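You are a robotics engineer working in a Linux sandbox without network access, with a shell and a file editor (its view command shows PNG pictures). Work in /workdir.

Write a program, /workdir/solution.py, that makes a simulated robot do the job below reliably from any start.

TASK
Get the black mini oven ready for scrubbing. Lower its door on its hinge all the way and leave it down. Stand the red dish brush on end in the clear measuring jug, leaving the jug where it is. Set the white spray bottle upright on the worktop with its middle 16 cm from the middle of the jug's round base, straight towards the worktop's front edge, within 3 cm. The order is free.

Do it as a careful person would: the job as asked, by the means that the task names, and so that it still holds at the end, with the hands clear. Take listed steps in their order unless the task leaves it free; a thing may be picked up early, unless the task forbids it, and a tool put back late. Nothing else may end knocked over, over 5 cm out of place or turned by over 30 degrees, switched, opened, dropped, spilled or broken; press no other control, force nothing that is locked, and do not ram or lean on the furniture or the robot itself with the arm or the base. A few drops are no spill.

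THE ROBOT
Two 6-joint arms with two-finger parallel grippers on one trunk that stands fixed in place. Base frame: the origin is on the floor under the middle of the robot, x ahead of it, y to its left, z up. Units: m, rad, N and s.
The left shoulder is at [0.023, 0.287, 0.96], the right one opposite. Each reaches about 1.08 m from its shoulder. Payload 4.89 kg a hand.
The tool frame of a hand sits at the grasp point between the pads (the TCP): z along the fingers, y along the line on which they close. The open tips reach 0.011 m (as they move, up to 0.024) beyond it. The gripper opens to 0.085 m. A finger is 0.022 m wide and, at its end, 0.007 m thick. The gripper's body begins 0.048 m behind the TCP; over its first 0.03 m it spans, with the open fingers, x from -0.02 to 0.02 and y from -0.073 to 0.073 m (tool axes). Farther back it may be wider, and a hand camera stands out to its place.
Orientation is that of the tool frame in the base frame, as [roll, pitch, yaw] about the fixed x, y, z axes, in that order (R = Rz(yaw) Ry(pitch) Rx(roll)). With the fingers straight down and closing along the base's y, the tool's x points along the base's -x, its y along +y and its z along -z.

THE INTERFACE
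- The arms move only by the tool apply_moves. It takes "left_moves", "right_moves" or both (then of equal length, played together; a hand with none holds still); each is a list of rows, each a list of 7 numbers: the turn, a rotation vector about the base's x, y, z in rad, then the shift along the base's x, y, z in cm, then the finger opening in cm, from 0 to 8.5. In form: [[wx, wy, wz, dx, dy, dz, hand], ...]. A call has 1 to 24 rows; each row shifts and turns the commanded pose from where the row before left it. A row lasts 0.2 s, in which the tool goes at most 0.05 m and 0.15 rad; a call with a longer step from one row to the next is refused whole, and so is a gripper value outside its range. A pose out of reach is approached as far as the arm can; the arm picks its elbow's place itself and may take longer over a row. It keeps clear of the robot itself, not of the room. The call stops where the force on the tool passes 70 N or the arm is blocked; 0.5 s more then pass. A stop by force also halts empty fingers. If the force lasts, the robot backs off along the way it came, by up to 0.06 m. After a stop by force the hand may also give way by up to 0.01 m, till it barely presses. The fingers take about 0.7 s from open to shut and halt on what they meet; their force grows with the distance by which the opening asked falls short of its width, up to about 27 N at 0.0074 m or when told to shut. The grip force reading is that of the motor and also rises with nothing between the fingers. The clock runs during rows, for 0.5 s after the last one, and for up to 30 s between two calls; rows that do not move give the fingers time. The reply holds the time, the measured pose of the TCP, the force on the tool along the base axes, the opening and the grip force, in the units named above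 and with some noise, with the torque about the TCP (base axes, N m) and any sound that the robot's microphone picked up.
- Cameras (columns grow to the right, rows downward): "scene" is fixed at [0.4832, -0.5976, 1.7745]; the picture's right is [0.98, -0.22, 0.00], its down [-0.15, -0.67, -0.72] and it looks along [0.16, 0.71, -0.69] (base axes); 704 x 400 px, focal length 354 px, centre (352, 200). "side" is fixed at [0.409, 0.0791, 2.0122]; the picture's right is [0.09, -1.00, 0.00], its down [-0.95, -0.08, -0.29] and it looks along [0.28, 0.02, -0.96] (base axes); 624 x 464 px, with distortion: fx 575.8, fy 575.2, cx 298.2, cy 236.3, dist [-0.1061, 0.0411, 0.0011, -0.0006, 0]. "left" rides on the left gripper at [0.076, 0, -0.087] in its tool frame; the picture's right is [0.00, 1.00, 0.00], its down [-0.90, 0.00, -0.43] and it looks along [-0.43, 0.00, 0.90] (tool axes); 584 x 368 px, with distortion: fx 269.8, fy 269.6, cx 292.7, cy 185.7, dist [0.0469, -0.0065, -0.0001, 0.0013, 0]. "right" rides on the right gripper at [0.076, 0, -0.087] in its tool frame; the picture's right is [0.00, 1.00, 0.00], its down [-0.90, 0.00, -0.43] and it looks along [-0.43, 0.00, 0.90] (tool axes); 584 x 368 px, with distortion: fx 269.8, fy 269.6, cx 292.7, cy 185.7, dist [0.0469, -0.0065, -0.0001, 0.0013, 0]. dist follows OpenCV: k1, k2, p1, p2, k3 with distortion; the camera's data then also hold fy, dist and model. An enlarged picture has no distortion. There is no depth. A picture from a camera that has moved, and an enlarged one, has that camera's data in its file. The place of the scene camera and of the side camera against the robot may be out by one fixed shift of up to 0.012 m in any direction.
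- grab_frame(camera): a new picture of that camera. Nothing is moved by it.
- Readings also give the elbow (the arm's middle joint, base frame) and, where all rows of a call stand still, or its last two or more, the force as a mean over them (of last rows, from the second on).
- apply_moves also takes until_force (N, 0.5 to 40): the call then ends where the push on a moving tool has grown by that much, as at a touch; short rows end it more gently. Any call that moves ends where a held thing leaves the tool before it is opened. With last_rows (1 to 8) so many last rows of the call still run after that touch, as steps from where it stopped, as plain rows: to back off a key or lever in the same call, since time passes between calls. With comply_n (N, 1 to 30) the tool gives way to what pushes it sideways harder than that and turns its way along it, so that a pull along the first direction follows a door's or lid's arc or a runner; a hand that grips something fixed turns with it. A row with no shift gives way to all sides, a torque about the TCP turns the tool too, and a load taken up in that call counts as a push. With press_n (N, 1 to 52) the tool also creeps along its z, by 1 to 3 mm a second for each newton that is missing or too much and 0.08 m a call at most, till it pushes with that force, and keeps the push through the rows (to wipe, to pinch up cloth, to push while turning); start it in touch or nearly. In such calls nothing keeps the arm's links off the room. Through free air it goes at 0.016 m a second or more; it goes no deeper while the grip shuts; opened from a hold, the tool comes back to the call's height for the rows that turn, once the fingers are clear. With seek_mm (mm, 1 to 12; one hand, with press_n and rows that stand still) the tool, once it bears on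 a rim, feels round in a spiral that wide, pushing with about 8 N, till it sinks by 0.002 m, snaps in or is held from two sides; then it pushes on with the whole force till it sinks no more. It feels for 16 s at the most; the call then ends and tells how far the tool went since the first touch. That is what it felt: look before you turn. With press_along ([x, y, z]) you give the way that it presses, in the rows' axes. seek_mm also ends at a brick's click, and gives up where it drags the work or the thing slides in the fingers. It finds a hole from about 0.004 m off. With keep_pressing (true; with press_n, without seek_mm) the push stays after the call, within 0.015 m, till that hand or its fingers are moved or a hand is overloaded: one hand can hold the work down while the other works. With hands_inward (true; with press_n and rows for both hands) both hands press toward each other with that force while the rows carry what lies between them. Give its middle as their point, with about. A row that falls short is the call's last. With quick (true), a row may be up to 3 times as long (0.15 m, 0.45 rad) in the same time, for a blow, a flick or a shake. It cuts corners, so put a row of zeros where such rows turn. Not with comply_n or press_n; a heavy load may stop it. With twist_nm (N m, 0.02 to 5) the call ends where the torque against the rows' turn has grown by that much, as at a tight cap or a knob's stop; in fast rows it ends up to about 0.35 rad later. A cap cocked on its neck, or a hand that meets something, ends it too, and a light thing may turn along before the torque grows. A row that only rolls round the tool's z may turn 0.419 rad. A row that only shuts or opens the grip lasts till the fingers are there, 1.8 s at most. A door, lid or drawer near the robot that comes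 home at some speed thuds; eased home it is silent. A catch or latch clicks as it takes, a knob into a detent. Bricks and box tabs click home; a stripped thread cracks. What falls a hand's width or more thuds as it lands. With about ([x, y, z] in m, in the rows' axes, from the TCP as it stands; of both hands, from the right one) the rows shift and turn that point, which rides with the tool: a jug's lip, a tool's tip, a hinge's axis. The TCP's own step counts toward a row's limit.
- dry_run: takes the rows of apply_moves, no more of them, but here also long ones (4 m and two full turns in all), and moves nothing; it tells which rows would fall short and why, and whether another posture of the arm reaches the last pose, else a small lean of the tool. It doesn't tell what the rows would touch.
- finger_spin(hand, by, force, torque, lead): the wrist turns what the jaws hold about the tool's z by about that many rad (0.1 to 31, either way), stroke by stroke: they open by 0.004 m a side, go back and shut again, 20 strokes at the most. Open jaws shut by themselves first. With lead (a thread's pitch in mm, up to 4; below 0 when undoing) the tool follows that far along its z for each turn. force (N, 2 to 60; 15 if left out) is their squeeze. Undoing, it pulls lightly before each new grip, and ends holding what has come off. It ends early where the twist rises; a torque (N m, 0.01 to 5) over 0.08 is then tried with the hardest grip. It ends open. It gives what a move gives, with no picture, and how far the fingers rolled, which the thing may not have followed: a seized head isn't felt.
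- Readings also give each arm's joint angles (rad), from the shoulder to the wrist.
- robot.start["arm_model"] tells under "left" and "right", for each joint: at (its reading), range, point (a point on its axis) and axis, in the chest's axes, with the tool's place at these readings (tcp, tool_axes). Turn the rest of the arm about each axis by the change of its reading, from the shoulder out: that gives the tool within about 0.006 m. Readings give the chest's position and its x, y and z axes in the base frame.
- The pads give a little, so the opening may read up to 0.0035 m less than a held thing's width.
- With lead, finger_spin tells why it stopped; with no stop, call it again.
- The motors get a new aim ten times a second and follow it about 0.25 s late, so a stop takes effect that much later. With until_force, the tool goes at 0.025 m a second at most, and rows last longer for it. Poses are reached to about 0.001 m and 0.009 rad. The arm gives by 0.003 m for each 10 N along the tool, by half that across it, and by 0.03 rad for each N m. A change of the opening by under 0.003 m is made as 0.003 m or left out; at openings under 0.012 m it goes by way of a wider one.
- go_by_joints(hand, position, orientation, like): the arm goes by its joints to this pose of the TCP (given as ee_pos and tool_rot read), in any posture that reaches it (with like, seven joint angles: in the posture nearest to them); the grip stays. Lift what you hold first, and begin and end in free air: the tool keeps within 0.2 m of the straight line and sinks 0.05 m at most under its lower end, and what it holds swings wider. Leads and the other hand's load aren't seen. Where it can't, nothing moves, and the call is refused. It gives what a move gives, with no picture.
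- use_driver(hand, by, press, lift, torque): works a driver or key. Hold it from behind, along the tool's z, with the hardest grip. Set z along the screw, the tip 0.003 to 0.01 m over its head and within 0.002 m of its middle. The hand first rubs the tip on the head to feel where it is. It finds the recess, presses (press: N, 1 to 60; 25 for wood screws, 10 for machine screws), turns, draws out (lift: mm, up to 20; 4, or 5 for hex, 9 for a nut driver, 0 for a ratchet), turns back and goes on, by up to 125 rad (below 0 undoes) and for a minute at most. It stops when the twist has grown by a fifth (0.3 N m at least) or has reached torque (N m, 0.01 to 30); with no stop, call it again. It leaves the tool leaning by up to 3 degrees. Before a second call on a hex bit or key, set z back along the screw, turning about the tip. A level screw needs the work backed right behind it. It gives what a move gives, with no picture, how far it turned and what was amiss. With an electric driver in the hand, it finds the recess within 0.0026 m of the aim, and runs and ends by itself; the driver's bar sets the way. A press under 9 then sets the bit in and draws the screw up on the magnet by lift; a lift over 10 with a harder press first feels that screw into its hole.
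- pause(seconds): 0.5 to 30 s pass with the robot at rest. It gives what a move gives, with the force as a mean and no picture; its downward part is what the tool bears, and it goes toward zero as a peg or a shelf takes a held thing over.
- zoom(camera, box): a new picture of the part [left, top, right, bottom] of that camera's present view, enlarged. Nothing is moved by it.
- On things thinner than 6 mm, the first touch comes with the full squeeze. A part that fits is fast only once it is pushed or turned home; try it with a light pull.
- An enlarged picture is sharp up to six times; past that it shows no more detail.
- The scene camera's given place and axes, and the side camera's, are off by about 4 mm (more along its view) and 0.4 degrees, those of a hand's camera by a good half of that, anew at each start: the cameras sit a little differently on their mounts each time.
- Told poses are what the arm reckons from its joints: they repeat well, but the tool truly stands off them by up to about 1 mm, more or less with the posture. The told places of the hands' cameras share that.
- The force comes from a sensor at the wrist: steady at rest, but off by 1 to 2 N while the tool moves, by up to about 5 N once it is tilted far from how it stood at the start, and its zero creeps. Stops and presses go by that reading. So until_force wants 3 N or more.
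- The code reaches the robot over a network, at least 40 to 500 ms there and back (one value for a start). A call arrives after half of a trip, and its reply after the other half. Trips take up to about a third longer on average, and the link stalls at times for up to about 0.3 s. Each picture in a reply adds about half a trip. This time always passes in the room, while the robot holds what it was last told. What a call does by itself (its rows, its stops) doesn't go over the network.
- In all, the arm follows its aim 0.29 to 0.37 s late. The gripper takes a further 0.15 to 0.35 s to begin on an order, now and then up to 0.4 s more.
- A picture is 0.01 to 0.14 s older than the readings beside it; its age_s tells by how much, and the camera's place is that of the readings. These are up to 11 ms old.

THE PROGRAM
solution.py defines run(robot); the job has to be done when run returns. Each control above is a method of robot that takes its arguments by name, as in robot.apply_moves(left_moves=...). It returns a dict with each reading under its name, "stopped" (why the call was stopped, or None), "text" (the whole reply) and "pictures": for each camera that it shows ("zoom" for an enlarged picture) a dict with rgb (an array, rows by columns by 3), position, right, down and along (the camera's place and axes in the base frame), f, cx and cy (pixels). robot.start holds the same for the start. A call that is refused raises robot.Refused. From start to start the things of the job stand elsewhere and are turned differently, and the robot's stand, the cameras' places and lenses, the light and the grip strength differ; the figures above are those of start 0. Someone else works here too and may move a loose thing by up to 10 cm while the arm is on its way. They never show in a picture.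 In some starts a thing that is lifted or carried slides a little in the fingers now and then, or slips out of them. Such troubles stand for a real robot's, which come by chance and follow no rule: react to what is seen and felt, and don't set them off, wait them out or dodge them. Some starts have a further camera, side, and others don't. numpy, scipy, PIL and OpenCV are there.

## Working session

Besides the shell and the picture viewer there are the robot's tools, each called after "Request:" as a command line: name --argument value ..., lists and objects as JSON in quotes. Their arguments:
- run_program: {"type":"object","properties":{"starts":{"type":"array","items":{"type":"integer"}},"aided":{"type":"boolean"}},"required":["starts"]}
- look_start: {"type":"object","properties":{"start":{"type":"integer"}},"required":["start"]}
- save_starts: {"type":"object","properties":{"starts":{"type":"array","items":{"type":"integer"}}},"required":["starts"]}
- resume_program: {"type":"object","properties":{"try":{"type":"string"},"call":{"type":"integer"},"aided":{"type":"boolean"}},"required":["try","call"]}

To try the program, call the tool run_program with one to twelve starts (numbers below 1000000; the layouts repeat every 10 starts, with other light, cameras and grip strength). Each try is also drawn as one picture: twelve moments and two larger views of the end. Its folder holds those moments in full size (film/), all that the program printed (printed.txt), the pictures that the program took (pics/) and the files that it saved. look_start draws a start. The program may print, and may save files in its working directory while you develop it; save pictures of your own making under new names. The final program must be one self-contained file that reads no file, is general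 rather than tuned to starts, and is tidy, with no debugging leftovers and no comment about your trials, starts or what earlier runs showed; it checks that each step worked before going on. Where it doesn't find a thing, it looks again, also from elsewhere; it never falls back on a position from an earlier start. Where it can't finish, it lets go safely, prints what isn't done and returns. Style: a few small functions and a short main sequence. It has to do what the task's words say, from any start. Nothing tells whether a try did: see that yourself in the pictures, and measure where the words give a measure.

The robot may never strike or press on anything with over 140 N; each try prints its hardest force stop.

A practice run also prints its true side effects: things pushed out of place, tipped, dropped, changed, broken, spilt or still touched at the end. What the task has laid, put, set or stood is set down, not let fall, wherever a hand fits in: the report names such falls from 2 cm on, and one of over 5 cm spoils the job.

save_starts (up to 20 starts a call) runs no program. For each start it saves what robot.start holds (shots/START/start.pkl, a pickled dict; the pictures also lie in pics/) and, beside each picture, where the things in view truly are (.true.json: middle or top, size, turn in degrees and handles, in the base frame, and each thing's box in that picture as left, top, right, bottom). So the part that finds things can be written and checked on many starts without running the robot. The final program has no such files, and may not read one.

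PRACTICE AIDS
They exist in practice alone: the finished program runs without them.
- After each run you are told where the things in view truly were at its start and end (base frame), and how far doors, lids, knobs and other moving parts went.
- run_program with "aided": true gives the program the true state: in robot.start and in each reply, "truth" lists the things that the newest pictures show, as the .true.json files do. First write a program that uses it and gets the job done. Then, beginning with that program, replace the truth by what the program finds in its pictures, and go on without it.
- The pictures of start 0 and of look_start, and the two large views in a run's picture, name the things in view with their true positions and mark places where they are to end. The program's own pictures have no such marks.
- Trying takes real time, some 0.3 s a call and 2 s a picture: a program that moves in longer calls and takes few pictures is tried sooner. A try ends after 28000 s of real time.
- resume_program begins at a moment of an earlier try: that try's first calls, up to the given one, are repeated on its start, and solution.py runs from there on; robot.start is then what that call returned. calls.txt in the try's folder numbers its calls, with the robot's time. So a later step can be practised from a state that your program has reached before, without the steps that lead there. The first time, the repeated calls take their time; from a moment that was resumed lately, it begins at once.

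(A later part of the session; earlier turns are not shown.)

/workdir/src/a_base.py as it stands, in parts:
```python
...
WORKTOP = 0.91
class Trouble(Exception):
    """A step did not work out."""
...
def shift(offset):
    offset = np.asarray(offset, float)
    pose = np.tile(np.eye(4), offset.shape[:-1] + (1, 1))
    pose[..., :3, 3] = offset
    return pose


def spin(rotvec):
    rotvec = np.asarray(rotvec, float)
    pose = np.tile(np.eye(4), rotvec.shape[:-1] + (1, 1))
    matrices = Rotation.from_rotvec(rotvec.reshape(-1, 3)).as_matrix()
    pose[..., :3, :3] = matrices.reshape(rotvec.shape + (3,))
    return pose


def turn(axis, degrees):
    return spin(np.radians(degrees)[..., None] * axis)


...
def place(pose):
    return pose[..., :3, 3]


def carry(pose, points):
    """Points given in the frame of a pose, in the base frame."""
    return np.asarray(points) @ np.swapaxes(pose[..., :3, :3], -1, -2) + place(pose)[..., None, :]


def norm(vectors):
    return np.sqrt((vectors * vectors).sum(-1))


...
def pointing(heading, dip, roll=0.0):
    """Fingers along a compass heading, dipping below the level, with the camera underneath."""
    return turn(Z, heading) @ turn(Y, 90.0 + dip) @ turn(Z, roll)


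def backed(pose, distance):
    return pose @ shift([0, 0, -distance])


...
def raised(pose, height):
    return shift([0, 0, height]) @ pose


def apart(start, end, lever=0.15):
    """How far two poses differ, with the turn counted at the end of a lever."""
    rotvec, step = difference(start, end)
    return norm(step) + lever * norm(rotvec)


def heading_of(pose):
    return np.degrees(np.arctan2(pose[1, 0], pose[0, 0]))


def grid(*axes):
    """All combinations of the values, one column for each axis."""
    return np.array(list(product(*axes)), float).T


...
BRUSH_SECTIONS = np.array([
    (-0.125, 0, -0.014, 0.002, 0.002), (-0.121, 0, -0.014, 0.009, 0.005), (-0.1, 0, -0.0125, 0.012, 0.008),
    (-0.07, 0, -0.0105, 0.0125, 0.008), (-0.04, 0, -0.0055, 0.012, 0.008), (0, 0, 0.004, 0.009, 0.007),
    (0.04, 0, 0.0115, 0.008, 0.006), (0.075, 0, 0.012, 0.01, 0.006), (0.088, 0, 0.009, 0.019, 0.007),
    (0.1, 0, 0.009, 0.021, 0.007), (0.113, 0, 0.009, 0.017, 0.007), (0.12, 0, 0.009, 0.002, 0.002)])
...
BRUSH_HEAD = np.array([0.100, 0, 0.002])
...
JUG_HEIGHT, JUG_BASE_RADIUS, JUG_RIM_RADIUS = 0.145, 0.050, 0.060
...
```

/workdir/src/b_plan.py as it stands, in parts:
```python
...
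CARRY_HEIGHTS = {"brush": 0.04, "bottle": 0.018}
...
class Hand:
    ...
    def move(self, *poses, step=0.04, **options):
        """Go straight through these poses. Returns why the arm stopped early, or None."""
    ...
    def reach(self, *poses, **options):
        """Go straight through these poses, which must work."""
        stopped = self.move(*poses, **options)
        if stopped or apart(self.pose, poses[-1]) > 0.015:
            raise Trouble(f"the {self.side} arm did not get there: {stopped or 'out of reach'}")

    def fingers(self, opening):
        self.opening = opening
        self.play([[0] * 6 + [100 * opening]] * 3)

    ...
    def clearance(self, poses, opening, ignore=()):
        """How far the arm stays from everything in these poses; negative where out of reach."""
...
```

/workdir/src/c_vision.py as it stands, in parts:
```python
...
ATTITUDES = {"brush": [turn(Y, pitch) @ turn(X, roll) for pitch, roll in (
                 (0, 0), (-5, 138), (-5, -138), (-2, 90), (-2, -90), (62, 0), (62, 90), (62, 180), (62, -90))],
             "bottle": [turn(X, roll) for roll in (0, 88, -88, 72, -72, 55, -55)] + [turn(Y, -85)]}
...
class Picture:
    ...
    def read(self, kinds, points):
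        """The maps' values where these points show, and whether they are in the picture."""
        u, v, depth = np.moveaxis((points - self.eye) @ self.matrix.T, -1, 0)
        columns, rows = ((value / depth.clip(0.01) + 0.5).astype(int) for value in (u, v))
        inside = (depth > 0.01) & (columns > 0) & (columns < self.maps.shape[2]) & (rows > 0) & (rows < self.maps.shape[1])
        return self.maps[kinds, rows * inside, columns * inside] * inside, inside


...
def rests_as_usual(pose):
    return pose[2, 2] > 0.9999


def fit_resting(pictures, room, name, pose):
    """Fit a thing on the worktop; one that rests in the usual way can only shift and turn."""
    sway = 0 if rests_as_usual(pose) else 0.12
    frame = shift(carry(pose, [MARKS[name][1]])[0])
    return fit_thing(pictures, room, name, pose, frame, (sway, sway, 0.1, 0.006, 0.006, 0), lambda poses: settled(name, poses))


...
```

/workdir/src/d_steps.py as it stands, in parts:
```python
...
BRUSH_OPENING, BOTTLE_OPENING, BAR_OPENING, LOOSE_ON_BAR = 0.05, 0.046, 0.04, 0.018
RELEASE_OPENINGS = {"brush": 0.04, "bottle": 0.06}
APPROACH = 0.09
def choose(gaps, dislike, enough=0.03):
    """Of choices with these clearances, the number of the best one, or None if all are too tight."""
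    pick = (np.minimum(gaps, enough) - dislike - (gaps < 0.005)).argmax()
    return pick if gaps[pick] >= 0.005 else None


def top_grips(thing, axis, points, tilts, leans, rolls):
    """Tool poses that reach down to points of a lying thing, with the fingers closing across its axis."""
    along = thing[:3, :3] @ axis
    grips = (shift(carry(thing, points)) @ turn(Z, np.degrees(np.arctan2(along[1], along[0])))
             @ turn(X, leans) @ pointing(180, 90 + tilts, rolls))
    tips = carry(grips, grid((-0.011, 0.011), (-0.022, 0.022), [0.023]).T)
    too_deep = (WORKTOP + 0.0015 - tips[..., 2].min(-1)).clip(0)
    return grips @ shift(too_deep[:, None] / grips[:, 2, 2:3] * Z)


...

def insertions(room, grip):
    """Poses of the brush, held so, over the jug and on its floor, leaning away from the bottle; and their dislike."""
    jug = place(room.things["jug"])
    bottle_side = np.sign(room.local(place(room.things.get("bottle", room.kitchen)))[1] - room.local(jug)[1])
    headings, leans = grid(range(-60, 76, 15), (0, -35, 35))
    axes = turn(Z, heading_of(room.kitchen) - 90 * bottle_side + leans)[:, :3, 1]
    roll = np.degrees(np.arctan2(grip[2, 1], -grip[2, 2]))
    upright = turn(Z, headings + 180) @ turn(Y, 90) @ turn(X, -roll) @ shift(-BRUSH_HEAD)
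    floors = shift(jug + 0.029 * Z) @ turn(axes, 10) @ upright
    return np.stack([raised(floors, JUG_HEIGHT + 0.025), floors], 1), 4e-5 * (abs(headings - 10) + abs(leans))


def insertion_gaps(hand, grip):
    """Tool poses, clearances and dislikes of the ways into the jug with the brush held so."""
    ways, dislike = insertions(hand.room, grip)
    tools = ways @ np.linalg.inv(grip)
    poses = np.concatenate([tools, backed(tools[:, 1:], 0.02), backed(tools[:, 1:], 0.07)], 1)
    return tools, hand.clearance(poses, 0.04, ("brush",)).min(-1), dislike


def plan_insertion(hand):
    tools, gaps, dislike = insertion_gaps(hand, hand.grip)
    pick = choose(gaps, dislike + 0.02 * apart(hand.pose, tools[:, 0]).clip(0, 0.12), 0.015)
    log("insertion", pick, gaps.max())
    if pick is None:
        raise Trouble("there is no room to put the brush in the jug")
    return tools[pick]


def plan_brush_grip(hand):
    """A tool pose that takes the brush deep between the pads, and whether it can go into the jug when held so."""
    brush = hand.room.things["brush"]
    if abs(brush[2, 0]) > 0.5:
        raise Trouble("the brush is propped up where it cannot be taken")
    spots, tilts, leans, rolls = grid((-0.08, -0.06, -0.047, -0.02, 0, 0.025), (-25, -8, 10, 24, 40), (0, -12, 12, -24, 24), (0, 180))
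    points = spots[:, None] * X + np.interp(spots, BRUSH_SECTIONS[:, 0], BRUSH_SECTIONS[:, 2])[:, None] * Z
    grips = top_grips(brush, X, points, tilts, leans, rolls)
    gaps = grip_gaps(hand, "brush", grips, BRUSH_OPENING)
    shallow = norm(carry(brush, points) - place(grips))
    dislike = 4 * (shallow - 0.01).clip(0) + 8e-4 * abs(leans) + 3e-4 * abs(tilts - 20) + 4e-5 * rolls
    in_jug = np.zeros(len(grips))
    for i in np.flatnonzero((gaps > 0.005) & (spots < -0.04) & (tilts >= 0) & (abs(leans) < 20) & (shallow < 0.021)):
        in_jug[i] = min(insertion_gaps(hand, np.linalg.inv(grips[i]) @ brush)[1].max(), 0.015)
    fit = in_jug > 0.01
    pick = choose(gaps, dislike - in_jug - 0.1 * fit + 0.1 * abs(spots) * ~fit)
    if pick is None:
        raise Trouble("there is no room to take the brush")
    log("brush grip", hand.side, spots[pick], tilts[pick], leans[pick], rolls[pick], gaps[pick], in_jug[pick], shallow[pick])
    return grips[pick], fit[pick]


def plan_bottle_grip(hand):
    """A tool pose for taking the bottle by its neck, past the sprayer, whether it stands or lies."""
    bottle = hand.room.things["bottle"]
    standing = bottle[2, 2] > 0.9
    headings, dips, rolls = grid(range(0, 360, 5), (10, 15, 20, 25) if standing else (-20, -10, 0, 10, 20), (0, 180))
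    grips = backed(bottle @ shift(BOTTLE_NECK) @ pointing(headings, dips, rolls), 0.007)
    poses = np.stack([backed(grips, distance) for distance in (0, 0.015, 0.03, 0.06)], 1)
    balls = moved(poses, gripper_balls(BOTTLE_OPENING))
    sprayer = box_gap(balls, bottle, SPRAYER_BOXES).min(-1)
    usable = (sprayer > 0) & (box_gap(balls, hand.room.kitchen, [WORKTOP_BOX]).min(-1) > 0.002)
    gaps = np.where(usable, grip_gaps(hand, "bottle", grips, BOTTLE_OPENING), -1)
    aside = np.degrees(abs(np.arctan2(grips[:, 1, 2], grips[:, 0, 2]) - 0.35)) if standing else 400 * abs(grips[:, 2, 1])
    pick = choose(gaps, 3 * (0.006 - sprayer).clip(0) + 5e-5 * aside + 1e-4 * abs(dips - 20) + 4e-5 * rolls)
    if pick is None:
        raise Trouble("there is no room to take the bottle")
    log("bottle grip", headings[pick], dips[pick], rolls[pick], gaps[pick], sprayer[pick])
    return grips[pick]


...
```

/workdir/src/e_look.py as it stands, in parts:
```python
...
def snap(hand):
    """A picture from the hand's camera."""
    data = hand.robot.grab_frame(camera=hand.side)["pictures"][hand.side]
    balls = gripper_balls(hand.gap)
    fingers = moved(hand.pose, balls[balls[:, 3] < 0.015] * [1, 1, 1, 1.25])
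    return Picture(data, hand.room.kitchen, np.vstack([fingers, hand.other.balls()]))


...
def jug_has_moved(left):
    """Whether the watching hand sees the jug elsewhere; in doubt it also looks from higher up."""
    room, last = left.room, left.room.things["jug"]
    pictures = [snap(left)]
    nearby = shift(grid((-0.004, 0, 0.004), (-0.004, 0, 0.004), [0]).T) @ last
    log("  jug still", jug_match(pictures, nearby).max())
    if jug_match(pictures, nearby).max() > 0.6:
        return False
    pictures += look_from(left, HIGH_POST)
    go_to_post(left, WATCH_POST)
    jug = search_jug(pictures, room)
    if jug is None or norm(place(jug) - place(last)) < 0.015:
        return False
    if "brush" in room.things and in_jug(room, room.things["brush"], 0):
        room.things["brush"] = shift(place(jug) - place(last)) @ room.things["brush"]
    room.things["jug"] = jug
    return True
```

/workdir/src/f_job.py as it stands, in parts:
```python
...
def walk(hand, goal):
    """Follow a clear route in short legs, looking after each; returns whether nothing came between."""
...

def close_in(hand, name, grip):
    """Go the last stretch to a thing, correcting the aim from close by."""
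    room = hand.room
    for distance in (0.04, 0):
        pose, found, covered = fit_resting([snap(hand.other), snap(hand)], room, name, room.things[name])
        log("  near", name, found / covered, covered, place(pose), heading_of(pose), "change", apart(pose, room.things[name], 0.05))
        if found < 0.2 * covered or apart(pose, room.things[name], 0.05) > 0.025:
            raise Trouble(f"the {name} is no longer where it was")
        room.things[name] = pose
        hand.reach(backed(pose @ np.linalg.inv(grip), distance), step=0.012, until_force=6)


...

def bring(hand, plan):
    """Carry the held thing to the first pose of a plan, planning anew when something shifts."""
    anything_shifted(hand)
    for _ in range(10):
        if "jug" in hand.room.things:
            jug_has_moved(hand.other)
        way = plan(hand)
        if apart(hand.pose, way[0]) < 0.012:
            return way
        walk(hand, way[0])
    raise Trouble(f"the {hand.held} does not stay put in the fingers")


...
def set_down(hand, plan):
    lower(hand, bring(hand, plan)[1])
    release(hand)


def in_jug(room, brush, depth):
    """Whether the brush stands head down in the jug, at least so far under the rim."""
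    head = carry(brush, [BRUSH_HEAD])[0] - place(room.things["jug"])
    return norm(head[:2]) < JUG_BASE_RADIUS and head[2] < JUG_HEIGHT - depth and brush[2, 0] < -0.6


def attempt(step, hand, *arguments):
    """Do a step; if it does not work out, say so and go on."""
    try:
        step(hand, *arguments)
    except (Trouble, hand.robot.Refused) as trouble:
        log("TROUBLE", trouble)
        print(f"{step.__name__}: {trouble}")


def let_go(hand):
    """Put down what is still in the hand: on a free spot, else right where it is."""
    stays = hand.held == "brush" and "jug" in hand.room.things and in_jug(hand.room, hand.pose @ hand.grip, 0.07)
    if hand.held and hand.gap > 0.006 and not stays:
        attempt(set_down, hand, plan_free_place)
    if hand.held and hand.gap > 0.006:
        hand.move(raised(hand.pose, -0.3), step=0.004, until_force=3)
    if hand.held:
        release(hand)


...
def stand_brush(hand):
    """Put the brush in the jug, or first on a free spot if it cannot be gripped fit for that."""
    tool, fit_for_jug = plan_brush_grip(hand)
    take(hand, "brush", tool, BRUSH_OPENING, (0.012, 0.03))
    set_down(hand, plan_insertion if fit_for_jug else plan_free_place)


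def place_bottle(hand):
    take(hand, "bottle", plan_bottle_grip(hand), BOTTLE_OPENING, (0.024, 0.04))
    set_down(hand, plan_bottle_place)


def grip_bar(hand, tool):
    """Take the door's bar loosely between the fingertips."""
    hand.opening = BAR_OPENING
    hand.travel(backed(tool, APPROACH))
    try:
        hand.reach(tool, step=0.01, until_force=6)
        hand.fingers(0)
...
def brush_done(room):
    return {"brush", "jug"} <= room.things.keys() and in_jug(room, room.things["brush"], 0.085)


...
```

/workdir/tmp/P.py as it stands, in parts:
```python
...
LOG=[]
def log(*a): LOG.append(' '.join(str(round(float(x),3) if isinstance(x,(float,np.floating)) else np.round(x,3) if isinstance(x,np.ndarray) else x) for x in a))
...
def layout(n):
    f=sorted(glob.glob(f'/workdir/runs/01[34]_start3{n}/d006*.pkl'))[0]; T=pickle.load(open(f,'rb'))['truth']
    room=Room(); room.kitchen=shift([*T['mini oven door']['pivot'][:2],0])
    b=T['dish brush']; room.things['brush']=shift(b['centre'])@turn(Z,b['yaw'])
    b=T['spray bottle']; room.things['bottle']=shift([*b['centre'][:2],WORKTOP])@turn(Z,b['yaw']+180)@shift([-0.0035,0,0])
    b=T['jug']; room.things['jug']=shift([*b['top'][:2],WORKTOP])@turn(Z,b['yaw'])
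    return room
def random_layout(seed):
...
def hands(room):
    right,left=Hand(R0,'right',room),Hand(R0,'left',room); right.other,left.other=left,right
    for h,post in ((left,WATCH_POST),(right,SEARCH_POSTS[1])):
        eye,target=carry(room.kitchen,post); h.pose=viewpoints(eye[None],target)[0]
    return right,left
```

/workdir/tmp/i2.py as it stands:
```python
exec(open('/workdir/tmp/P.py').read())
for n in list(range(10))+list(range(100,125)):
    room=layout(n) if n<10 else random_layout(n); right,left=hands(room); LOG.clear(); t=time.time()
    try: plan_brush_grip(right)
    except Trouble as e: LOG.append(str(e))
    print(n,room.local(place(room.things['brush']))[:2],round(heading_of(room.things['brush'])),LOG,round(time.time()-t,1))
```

```bash
cd /workdir && cat > tmp/i5.py <<'E'
exec(open('/workdir/tmp/P.py').read())
def brush_in(room,az):
    j=place(room.things['jug']); room.things['brush']=shift(j)@turn(Z,az)@shift([-0.02,0,0.027])@turn(Y,28)@turn(Z,100)@turn(Y,90)@shift(-BRUSH_HEAD)
if len(sys.argv)>1: exec(open(sys.argv[1]).read())
for n in list(range(10))+list(range(100,116)):
    row=[]
    for az in range(-180,180,30):
        room=layout(n) if n<10 else random_layout(n); right,left=hands(room); LOG.clear(); brush_in(room,az)
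        try: plan_bottle_grip(right); w=LOG[-1].split(); row.append(f"{float(w[2]):3.0f}/{float(w[3]):2.0f}:{float(w[5])*1000:2.0f}")
        except Trouble: row.append('   ---   ')
    print(f'{n:3d}',' '.join(row))
E
time python3 tmp/i5.py
```

```text
  0   0/20:30   0/20:30   0/20:30   0/20:30   0/25:31 320/25:15    ---       ---       ---      0/20:30   0/20:30   0/20:30
  1   0/20:33   0/20:33   0/25:28 320/25:34 320/25:34 335/25:34 320/25:33 320/25: 5    ---       ---      0/20:33 340/25:34
  2 355/20:24 310/25:17 315/25:32 335/25:34 340/25:34 340/25:34 340/25:34 320/25:33    ---       ---    340/25:10 340/25:30
  3    ---    310/10: 6 315/20:17 320/25:38 320/25:38 320/25:38 320/25:38 320/25:24 315/25: 6    ---    330/25:20 330/25:20
  4 310/25:33 315/15:30 325/20:32 325/20:33 325/20:33 325/20:33 325/20:33 325/20:33 315/10:24    ---    355/25: 7 345/25:21
  5 340/20:34 340/20:34 340/20:34 350/20:35 345/25:11    ---       ---       ---    340/20:32 340/20:34 340/20:34 340/20:34
  6 310/15:25 315/10:23 320/10:20 320/20:26 320/20:26 320/20:26 320/20:26 320/20:26 315/10:30 320/25: 8 310/25:13 310/25:24
  7 310/25:32 315/15:29 315/20:30 325/20:33 325/20:33 325/20:33 325/20:33 325/20:33 320/20:16    ---       ---    340/20: 8
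  8   0/20:33   5/20:47   5/20:35  10/20:40  10/20:30  10/20:29  10/25:35  10/25:33  10/25:24   5/20:32   0/20:41   0/20:41
  9 310/25:13 310/25:24 320/20:30 320/20:30 320/20:30 320/20:30 320/20:30 320/20:30 320/25: 6    ---       ---       ---   
100 320/25:33 325/20:42 325/20:46 325/20:46 325/20:46 325/20:46 325/20:46 325/20:46 325/20:46 320/10:20    ---    320/25:12
101 345/25:21 315/25:25 320/20:33 320/20:33 320/20:33 320/20:33 320/20:33 320/20:33 310/20:29    ---       ---    345/25: 7
102 350/20:31 355/20:43   0/20:40   5/20:45   5/20:40   5/20:35   5/25:28   0/25:10   5/20: 9 355/20:35 350/20:31 350/20:31
103 345/20:36 345/20:36 345/20:36 345/20:32   0/25:30 355/25: 7    ---       ---      0/20:30 345/20:36 345/20:36 345/20:36
104 310/10:15 315/10: 7 315/10:10 320/20:28 320/20:28 320/20:28 320/20:28 320/20:28 320/25:34 320/25:20 310/25:25 310/25:26
105 355/25:19 320/25:26 325/20:33 325/20:33 325/20:33 325/20:33 325/20:33 325/20:33 315/20:32    ---       ---       ---   
106 325/25:26    ---       ---    310/25:13 320/25:15 320/25:13 310/25:13    ---       ---    325/25:20 325/25:26 325/25:26
107 320/20:35 325/20:66 325/20:81 325/20:81 325/20:81 325/20:81 325/20:81 325/20:81 325/20:81 325/20:44 320/20:22 320/25:26
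108 340/25:35 340/20: 9    ---    315/25:25 320/25:28 320/25:28 320/25:18    ---       ---       ---    340/25:35 340/25:35
109 345/25:32 350/20: 7    ---    315/25:17 320/25:22 320/25:22 320/25:22    ---       ---       ---    345/25:32 345/25:32
110 320/25:37 325/20:48 325/20:52 325/20:52 325/20:52 325/20:52 325/20:52 325/20:52 325/20:52 315/10:30 330/25: 6 320/25:18
111   0/20:34 320/25:27 320/25:28 320/25:28 320/25:28 320/25:28 320/25:28 320/25:28 320/25:28 320/25: 8   5/25:16   0/20:37
112 325/20:34 325/20:71 325/20:81 325/20:81 325/20:81 325/20:81 325/20:81 325/20:81 325/20:81 325/20:57 320/10:32 320/25:34
113   5/20:33   5/20:33 320/20:34 320/20:34 320/20:34 320/20:34 320/20:34 320/20:34 320/25:10    ---     10/20:17   5/20:33
114 340/25:34 355/20:22 320/25:27 320/25:34 335/25:34 340/25:34 320/25:34 310/25:22    ---       ---       ---    350/20:26
115   5/20:34   5/25:33 320/15:22 320/20:30 320/20:30 320/20:30 320/20:30 320/20:30 320/25: 6    ---      5/20:14 340/25:30
real	0m44.312s
user	0m35.702s
sys	0m8.140s
```

```bash
cd /workdir && python3 - <<'E'
p='src/d_steps.py'; s=open(p).read()
s=s.replace('''RELEASE_OPENINGS = {"brush": 0.04, "bottle": 0.06}''','''RELEASE_OPENINGS = {"brush": 0.085, "bottle": 0.06}''')
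old=s[s.index('def top_grips'):s.index('def insertions')]
new='''def in_jug(room, brush, depth=0.0):
    """Whether the brush stands head down in the jug, at least so far under the rim."""
    if "jug" not in room.things:
        return False
    head = carry(brush, [BRUSH_HEAD])[0] - place(room.things["jug"])
    return norm(head[:2]) < JUG_BASE_RADIUS and head[2] < JUG_HEIGHT - depth and brush[2, 0] < -0.6


def lift_height(room, name):
    """How far a thing has to be lifted to hang free."""
    return JUG_HEIGHT + 0.03 if name == "brush" and in_jug(room, room.things[name]) else CARRY_HEIGHTS[name]


def grip_gaps(hand, name, grips, opening):
    """The room for closing in on a thing with these tool poses, and for lifting it."""
    poses = [backed(grips, distance) for distance in (0, 0.03, 0.06, APPROACH)]
    poses += [raised(grips, share * lift_height(hand.room, name)) for share in (0.5, 1)]
    return hand.clearance(np.stack(poses, 1), opening, (name, "worktop")).min(-1)


def brush_grips(brush, spots, tilts, leans, rolls):
    """Tool poses across the brush's handle, kept off the worktop, and how far they stop short of it."""
    heights = np.interp(spots, BRUSH_SECTIONS[:, 0], BRUSH_SECTIONS[:, 2])
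    along = turn(Z, heading_of(brush)) @ spin(np.arcsin(-brush[2, 0]) * Y)
    grips = (shift(carry(brush, spots[:, None] * X + heights[:, None] * Z)) @ along
             @ turn(X, leans) @ pointing(180, 90 + tilts, rolls))
    tips = carry(grips, grid((-0.011, 0.011), (-0.022, 0.022), [0.023]).T)
    short = (WORKTOP + 0.0015 - tips[..., 2].min(-1)).clip(0) / (-grips[:, 2, 2]).clip(0.1)
    return grips @ shift(-short[:, None] * Z), short


'''
s=s.replace(old,new)
s=s.replace('''    poses = np.concatenate([tools, backed(tools[:, 1:], 0.02), backed(tools[:, 1:], 0.07)], 1)
    return tools, hand.clearance(poses, 0.04, ("brush",)).min(-1), dislike''','''    poses = np.concatenate([tools, backed(tools[:, 1:], 0.07)], 1)
    gaps = [hand.clearance(poses, opening, ("brush",)) for opening in (0.025, RELEASE_OPENINGS["brush"])]
    return tools, np.min(gaps, (0, 2)), dislike''')
old=s[s.index('def plan_brush_grip'):s.index('def plan_bottle_grip')]
new='''def plan_brush_grip(hand):
    """A tool pose that takes the brush deep between the pads, and whether it can go into the jug when held so."""
    brush = hand.room.things["brush"]
    sides = (0, -12, 12, -24, 24) if abs(brush[2, 0]) < 0.3 else range(-180, 180, 20)
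    spots, tilts, leans, rolls = grid((-0.08, -0.06, -0.047, -0.02, 0, 0.025), (-25, -8, 10, 24, 40), sides, (0, 180))
    grips, short = brush_grips(brush, spots, tilts, leans, rolls)
    gaps = grip_gaps(hand, "brush", grips, BRUSH_OPENING)
    dislike = 4 * (short - 0.01).clip(0) + 0.045 * abs(grips[:, 2, 1]) + 3e-4 * abs(tilts - 20) + 4e-5 * rolls
    in_jug_gaps = np.zeros(len(grips))
    for i in np.flatnonzero((gaps > 0.005) & (spots < -0.04) & (tilts > 0) & (short < 0.02)):
        in_jug_gaps[i] = min(insertion_gaps(hand, np.linalg.inv(grips[i]) @ brush)[1].max(), 0.015)
    fit = in_jug_gaps > 0.01
    pick = choose(gaps, dislike - in_jug_gaps - 0.1 * fit + 0.1 * abs(spots) * ~fit)
    if pick is None:
        raise Trouble("there is no room to take the brush")
    log("brush grip", hand.side, spots[pick], tilts[pick], leans[pick], rolls[pick], gaps[pick], in_jug_gaps[pick], short[pick])
    return grips[pick], fit[pick]


'''
s=s.replace(old,new)
s=s.replace('''    """A tool pose for taking the bottle by its neck, past the sprayer, whether it stands or lies."""''','''    """A tool pose for taking the bottle by its neck, past the sprayer; None if there is no room."""''')
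s=s.replace('''    if pick is None:
        raise Trouble("there is no room to take the bottle")
    log("bottle grip", headings[pick], dips[pick], rolls[pick], gaps[pick], sprayer[pick])
    return grips[pick]''','''    log("bottle grip", *((headings[pick], dips[pick], rolls[pick], gaps[pick], sprayer[pick]) if pick is not None else ()))
    return None if pick is None else grips[pick]''')
open(p,'w').write(s)

p='src/c_vision.py'; s=open(p).read()
s=s.replace("(-2, 90), (-2, -90), (62, 0),","(-2, 90), (-2, -90), (33, 0), (33, 180), (62, 0),")
open(p,'w').write(s)

p='src/e_look.py'; s=open(p).read()
s=s.replace('in_jug(room, room.things["brush"], 0)','in_jug(room, room.things["brush"])')
open(p,'w').write(s)

p='src/f_job.py'; s=open(p).read()
old=s[s.index('def close_in'):s.index('def bring')]
new='''def close_in(hand, name, tool):
    """Go the last stretch to a thing, correcting the aim from close by."""
    room = hand.room
    for distance in (0.04, 0):
        last = room.things[name]
        pose, found, covered = fit_resting([snap(hand.other), snap(hand)], room, name, last)
        log("  near", name, found / covered, covered, place(pose), heading_of(pose), "change", apart(pose, last, 0.05))
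        aim = pose @ np.linalg.inv(last) @ tool
        if found < 0.2 * covered or apart(aim, tool, 0.02) > 0.025:
            raise Trouble(f"the {name} is no longer where it was")
        tool = aim if rests_as_usual(pose) else shift((place(aim) - place(tool)) * [1, 1, 0]) @ tool
        room.things[name] = pose
        hand.reach(backed(tool, distance), step=0.012, until_force=6)


def take(hand, name, tool, opening, widths):
    """Grip a thing with this pose of the tool and lift it free."""
    hand.opening = opening
    if not walk(hand, backed(tool, APPROACH)):
        raise Trouble(f"something changed on the way to the {name}")
    start = hand.pose
    try:
        close_in(hand, name, tool)
        hand.fingers(0)
        if not widths[0] < hand.gap < widths[1]:
            raise Trouble(f"the fingers missed the {name}")
    except Trouble:
        hand.fingers(opening)
        hand.move(start, step=0.012, until_force=6)
        raise
    above = raised(hand.pose, lift_height(hand.room, name))
    hand.held, hand.grip = name, np.linalg.inv(hand.pose) @ hand.room.things.pop(name)
    hand.move(above, step=0.006)


'''
s=s.replace(old,new)
old=s[s.index('def in_jug'):s.index('def attempt')]
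s=s.replace(old,'')
s=s.replace('''hand.held == "brush" and "jug" in hand.room.things and in_jug''','''hand.held == "brush" and in_jug''')
s=s.replace('''def place_bottle(hand):
    take(hand, "bottle", plan_bottle_grip(hand), BOTTLE_OPENING, (0.024, 0.04))
    set_down(hand, plan_bottle_place)
''','''def place_bottle(hand):
    """Put the bottle in its place; where the brush leans in the way, stand that anew first."""
    tool = plan_bottle_grip(hand)
    if tool is not None:
        take(hand, "bottle", tool, BOTTLE_OPENING, (0.024, 0.04))
        set_down(hand, plan_bottle_place)
    elif brush_done(hand.room) and norm(place(hand.room.things["brush"]) - place(hand.room.things["bottle"])) < 0.3:
        stand_brush(hand)
    else:
        raise Trouble("there is no room to take the bottle")
''')
s=s.replace('''    return {"brush", "jug"} <= room.things.keys() and in_jug(room, room.things["brush"], 0.085)''','''    return "brush" in room.things and in_jug(room, room.things["brush"], 0.085)''')
open(p,'w').write(s)
E
python3 tmp/i2.py | head -20 | cut -c1-120
cat > tmp/i6.py <<'E'
exec(open('/workdir/tmp/P.py').read())
def brush_in(room,az):
    j=place(room.things['jug']); room.things['brush']=shift(j)@turn(Z,az)@shift([-0.02,0,0.027])@turn(Y,28)@turn(Z,100)@turn(Y,90)@shift(-BRUSH_HEAD)
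for n in range(10):
    row=[]; t=time.time()
    for az in range(0,211,30):
        room=layout(n); right,left=hands(room); LOG.clear(); brush_in(room,az)
        try: plan_brush_grip(right); w=LOG[-1].split(); row.append(f"{float(w[3])*1000:3.0f}/{float(w[4]):3.0f}/{float(w[5]):4.0f}:{float(w[7])*1000:2.0f},{float(w[8])*1000:2.0f}")
        except Trouble: row.append('   ---   ')
    print(f'{n:3d}',' | '.join(row),round((time.time()-t)/8,1))
E
python3 tmp/i6.py
```

```text
0 [-0.136 -0.44 ] 104 ['brush grip right -0.047 10.0 0.0 0.0 0.045 0.014 0.013'] 0.4
1 [-0.164 -0.433] 121 ['brush grip right -0.047 10.0 0.0 0.0 0.027 0.014 0.013'] 0.3
2 [-0.147 -0.283] 36 ['brush grip right -0.047 10.0 0.0 0.0 0.046 0.014 0.013'] 0.4
3 [ 0.024 -0.373] 140 ['brush grip right -0.047 10.0 -12.0 0.0 0.033 0.015 0.017'] 0.1
4 [-0.102 -0.169] 147 ['brush grip right 0.025 -8.0 0.0 0.0 0.034 0.0 0.0'] 0.1
5 [-0.046 -0.362] -167 ['brush grip right -0.047 10.0 0.0 0.0 0.03 0.014 0.013'] 0.1
6 [-0.021 -0.488] -126 ['brush grip right -0.047 10.0 12.0 0.0 0.04 0.015 0.017'] 0.1
7 [-0.055 -0.496] -117 ['brush grip right -0.047 10.0 0.0 0.0 0.045 0.014 0.013'] 0.2
8 [-0.097 -0.427] 61 ['brush grip right -0.047 10.0 0.0 0.0 0.045 0.014 0.013'] 0.4
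9 [-0.098 -0.259] 65 ['brush grip right -0.047 10.0 0.0 0.0 0.05 0.015 0.013'] 0.4
100 [-0.034 -0.306] 178 ['brush grip right 0.025 -8.0 0.0 0.0 0.038 0.0 0.0'] 0.1
101 [-0.148 -0.42 ] 123 ['brush grip right -0.047 10.0 0.0 0.0 0.045 0.015 0.013'] 0.3
102 [-0.13  -0.278] 69 ['brush grip right -0.047 10.0 0.0 0.0 0.046 0.015 0.013'] 0.3
103 [-0.099 -0.255] 72 ['brush grip right -0.047 10.0 0.0 0.0 0.05 0.014 0.013'] 0.3
104 [-0.006 -0.355] 52 ['brush grip right -0.047 10.0 0.0 0.0 0.045 0.015 0.013'] 0.4
105 [-0.113 -0.416] 20 ['brush grip right -0.047 10.0 0.0 180.0 0.045 0.015 0.013'] 0.2
106 [-0.092 -0.443] -64 ['brush grip right -0.047 10.0 0.0 0.0 0.045 0.015 0.013'] 0.4
107 [-0.133 -0.34 ] -128 ['brush grip right -0.047 10.0 0.0 0.0 0.018 0.015 0.013'] 0.1
108 [-0.095 -0.397] -56 ['brush grip right -0.047 10.0 0.0 0.0 0.045 0.015 0.013'] 0.4
109 [-0.159 -0.25 ] 101 ['brush grip right -0.047 10.0 0.0 0.0 0.061 0.015 0.013'] 0.4
  0 -80/ 10/   0:24,15 | -80/ 10/   0:15,15 | -80/ 24/  40:25,15 | -80/ 24/  40:17,15 | -80/ 10/  40:29,15 | -80/ 24/ 140:28,15 | -80/ 40/-180:26,15 | -80/ 40/-180:26,15 0.8
  1 -80/ 10/   0:15,15 | -80/ 10/   0:26,15 | -80/ 24/  40:25,15 | -80/ 24/  40:17,15 | -80/ 24/  40:24,15 | -80/ 40/-180:24,15 | -80/ 40/-180:26,15 | -80/ 40/-180:26,15 0.8
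  2 -60/ 10/ -40:14,15 | -80/ 10/  20: 7,15 | -80/ 10/  40:25,15 | -80/ 10/ 100:23,15 | -80/ 24/  60:24,15 | -80/ 40/-180:26,15 | -80/ 40/-180:26,15 | -80/ 40/-180:26,15 0.7
  3 -60/ 10/ -40:14,15 | -80/ 10/  40:29,15 | -80/ 24/  80:29,15 | -80/ 10/ 100:23,15 | -80/ 24/ 140:21,15 | -80/ 40/-180:26,15 | -80/ 40/-180:26,15 | -80/ 40/-180:26,15 0.7
  4 -60/ 10/ -40:14,15 | -60/ 10/   0: 5,15 | -80/ 10/  60:25,15 | -80/ 24/  80:18,15 | -80/ 24/ 120:20,15 | -80/ 40/-180:25,15 | -80/ 40/-180:26,15 | -80/ 40/-180:26,15 0.6
  5 -80/ 10/   0:14,15 | -80/ 10/  20:12,15 | -80/ 24/  60:28,15 | -80/ 24/  60:18,15 | -80/ 24/  60:24,15 | -80/ 40/-180:24,15 | -80/ 40/-180:26,15 | -80/ 40/-180:26,15 0.8
  6 -60/ 10/ -40:14,15 | -80/ -8/   0:14, 0 | -80/ 10/  60:25,15 | -80/ 24/  80:18,15 | -80/ 24/ 120:20,15 | -80/ 40/-180:25,15 | -80/ 40/-180:26,15 | -80/ 40/-180:26,15 0.6
  7 -60/ 10/ -40:14,15 | -60/ 10/   0: 5,15 | -80/ 10/  60:25,15 | -80/ 10/ 100:22,15 | -80/ 24/ 120:20,15 | -80/ 40/-180:26,15 | -80/ 40/-180:26,15 | -80/ 40/-180:26,15 0.7
  8 -80/ 10/   0:15,15 | -80/ 10/  20:12,15 | -80/ 24/  60:28,15 | -80/ 24/  60:18,15 | -80/ 24/  60:24,15 | -80/ 40/ 160:26,15 | -80/ 40/-180:26,15 | -80/ 40/-180:26,15 0.7
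  9 -60/ 10/ -20: 6,15 | -60/ 10/  20: 9,15 | -80/ 10/  40:22,15 | -80/ 10/ 100:23,15 | -80/ 24/ 140:21,15 | -80/ 40/-180:26,15 | -80/ 40/-180:26,15 | -80/ 40/-180:26,15 0.6
```

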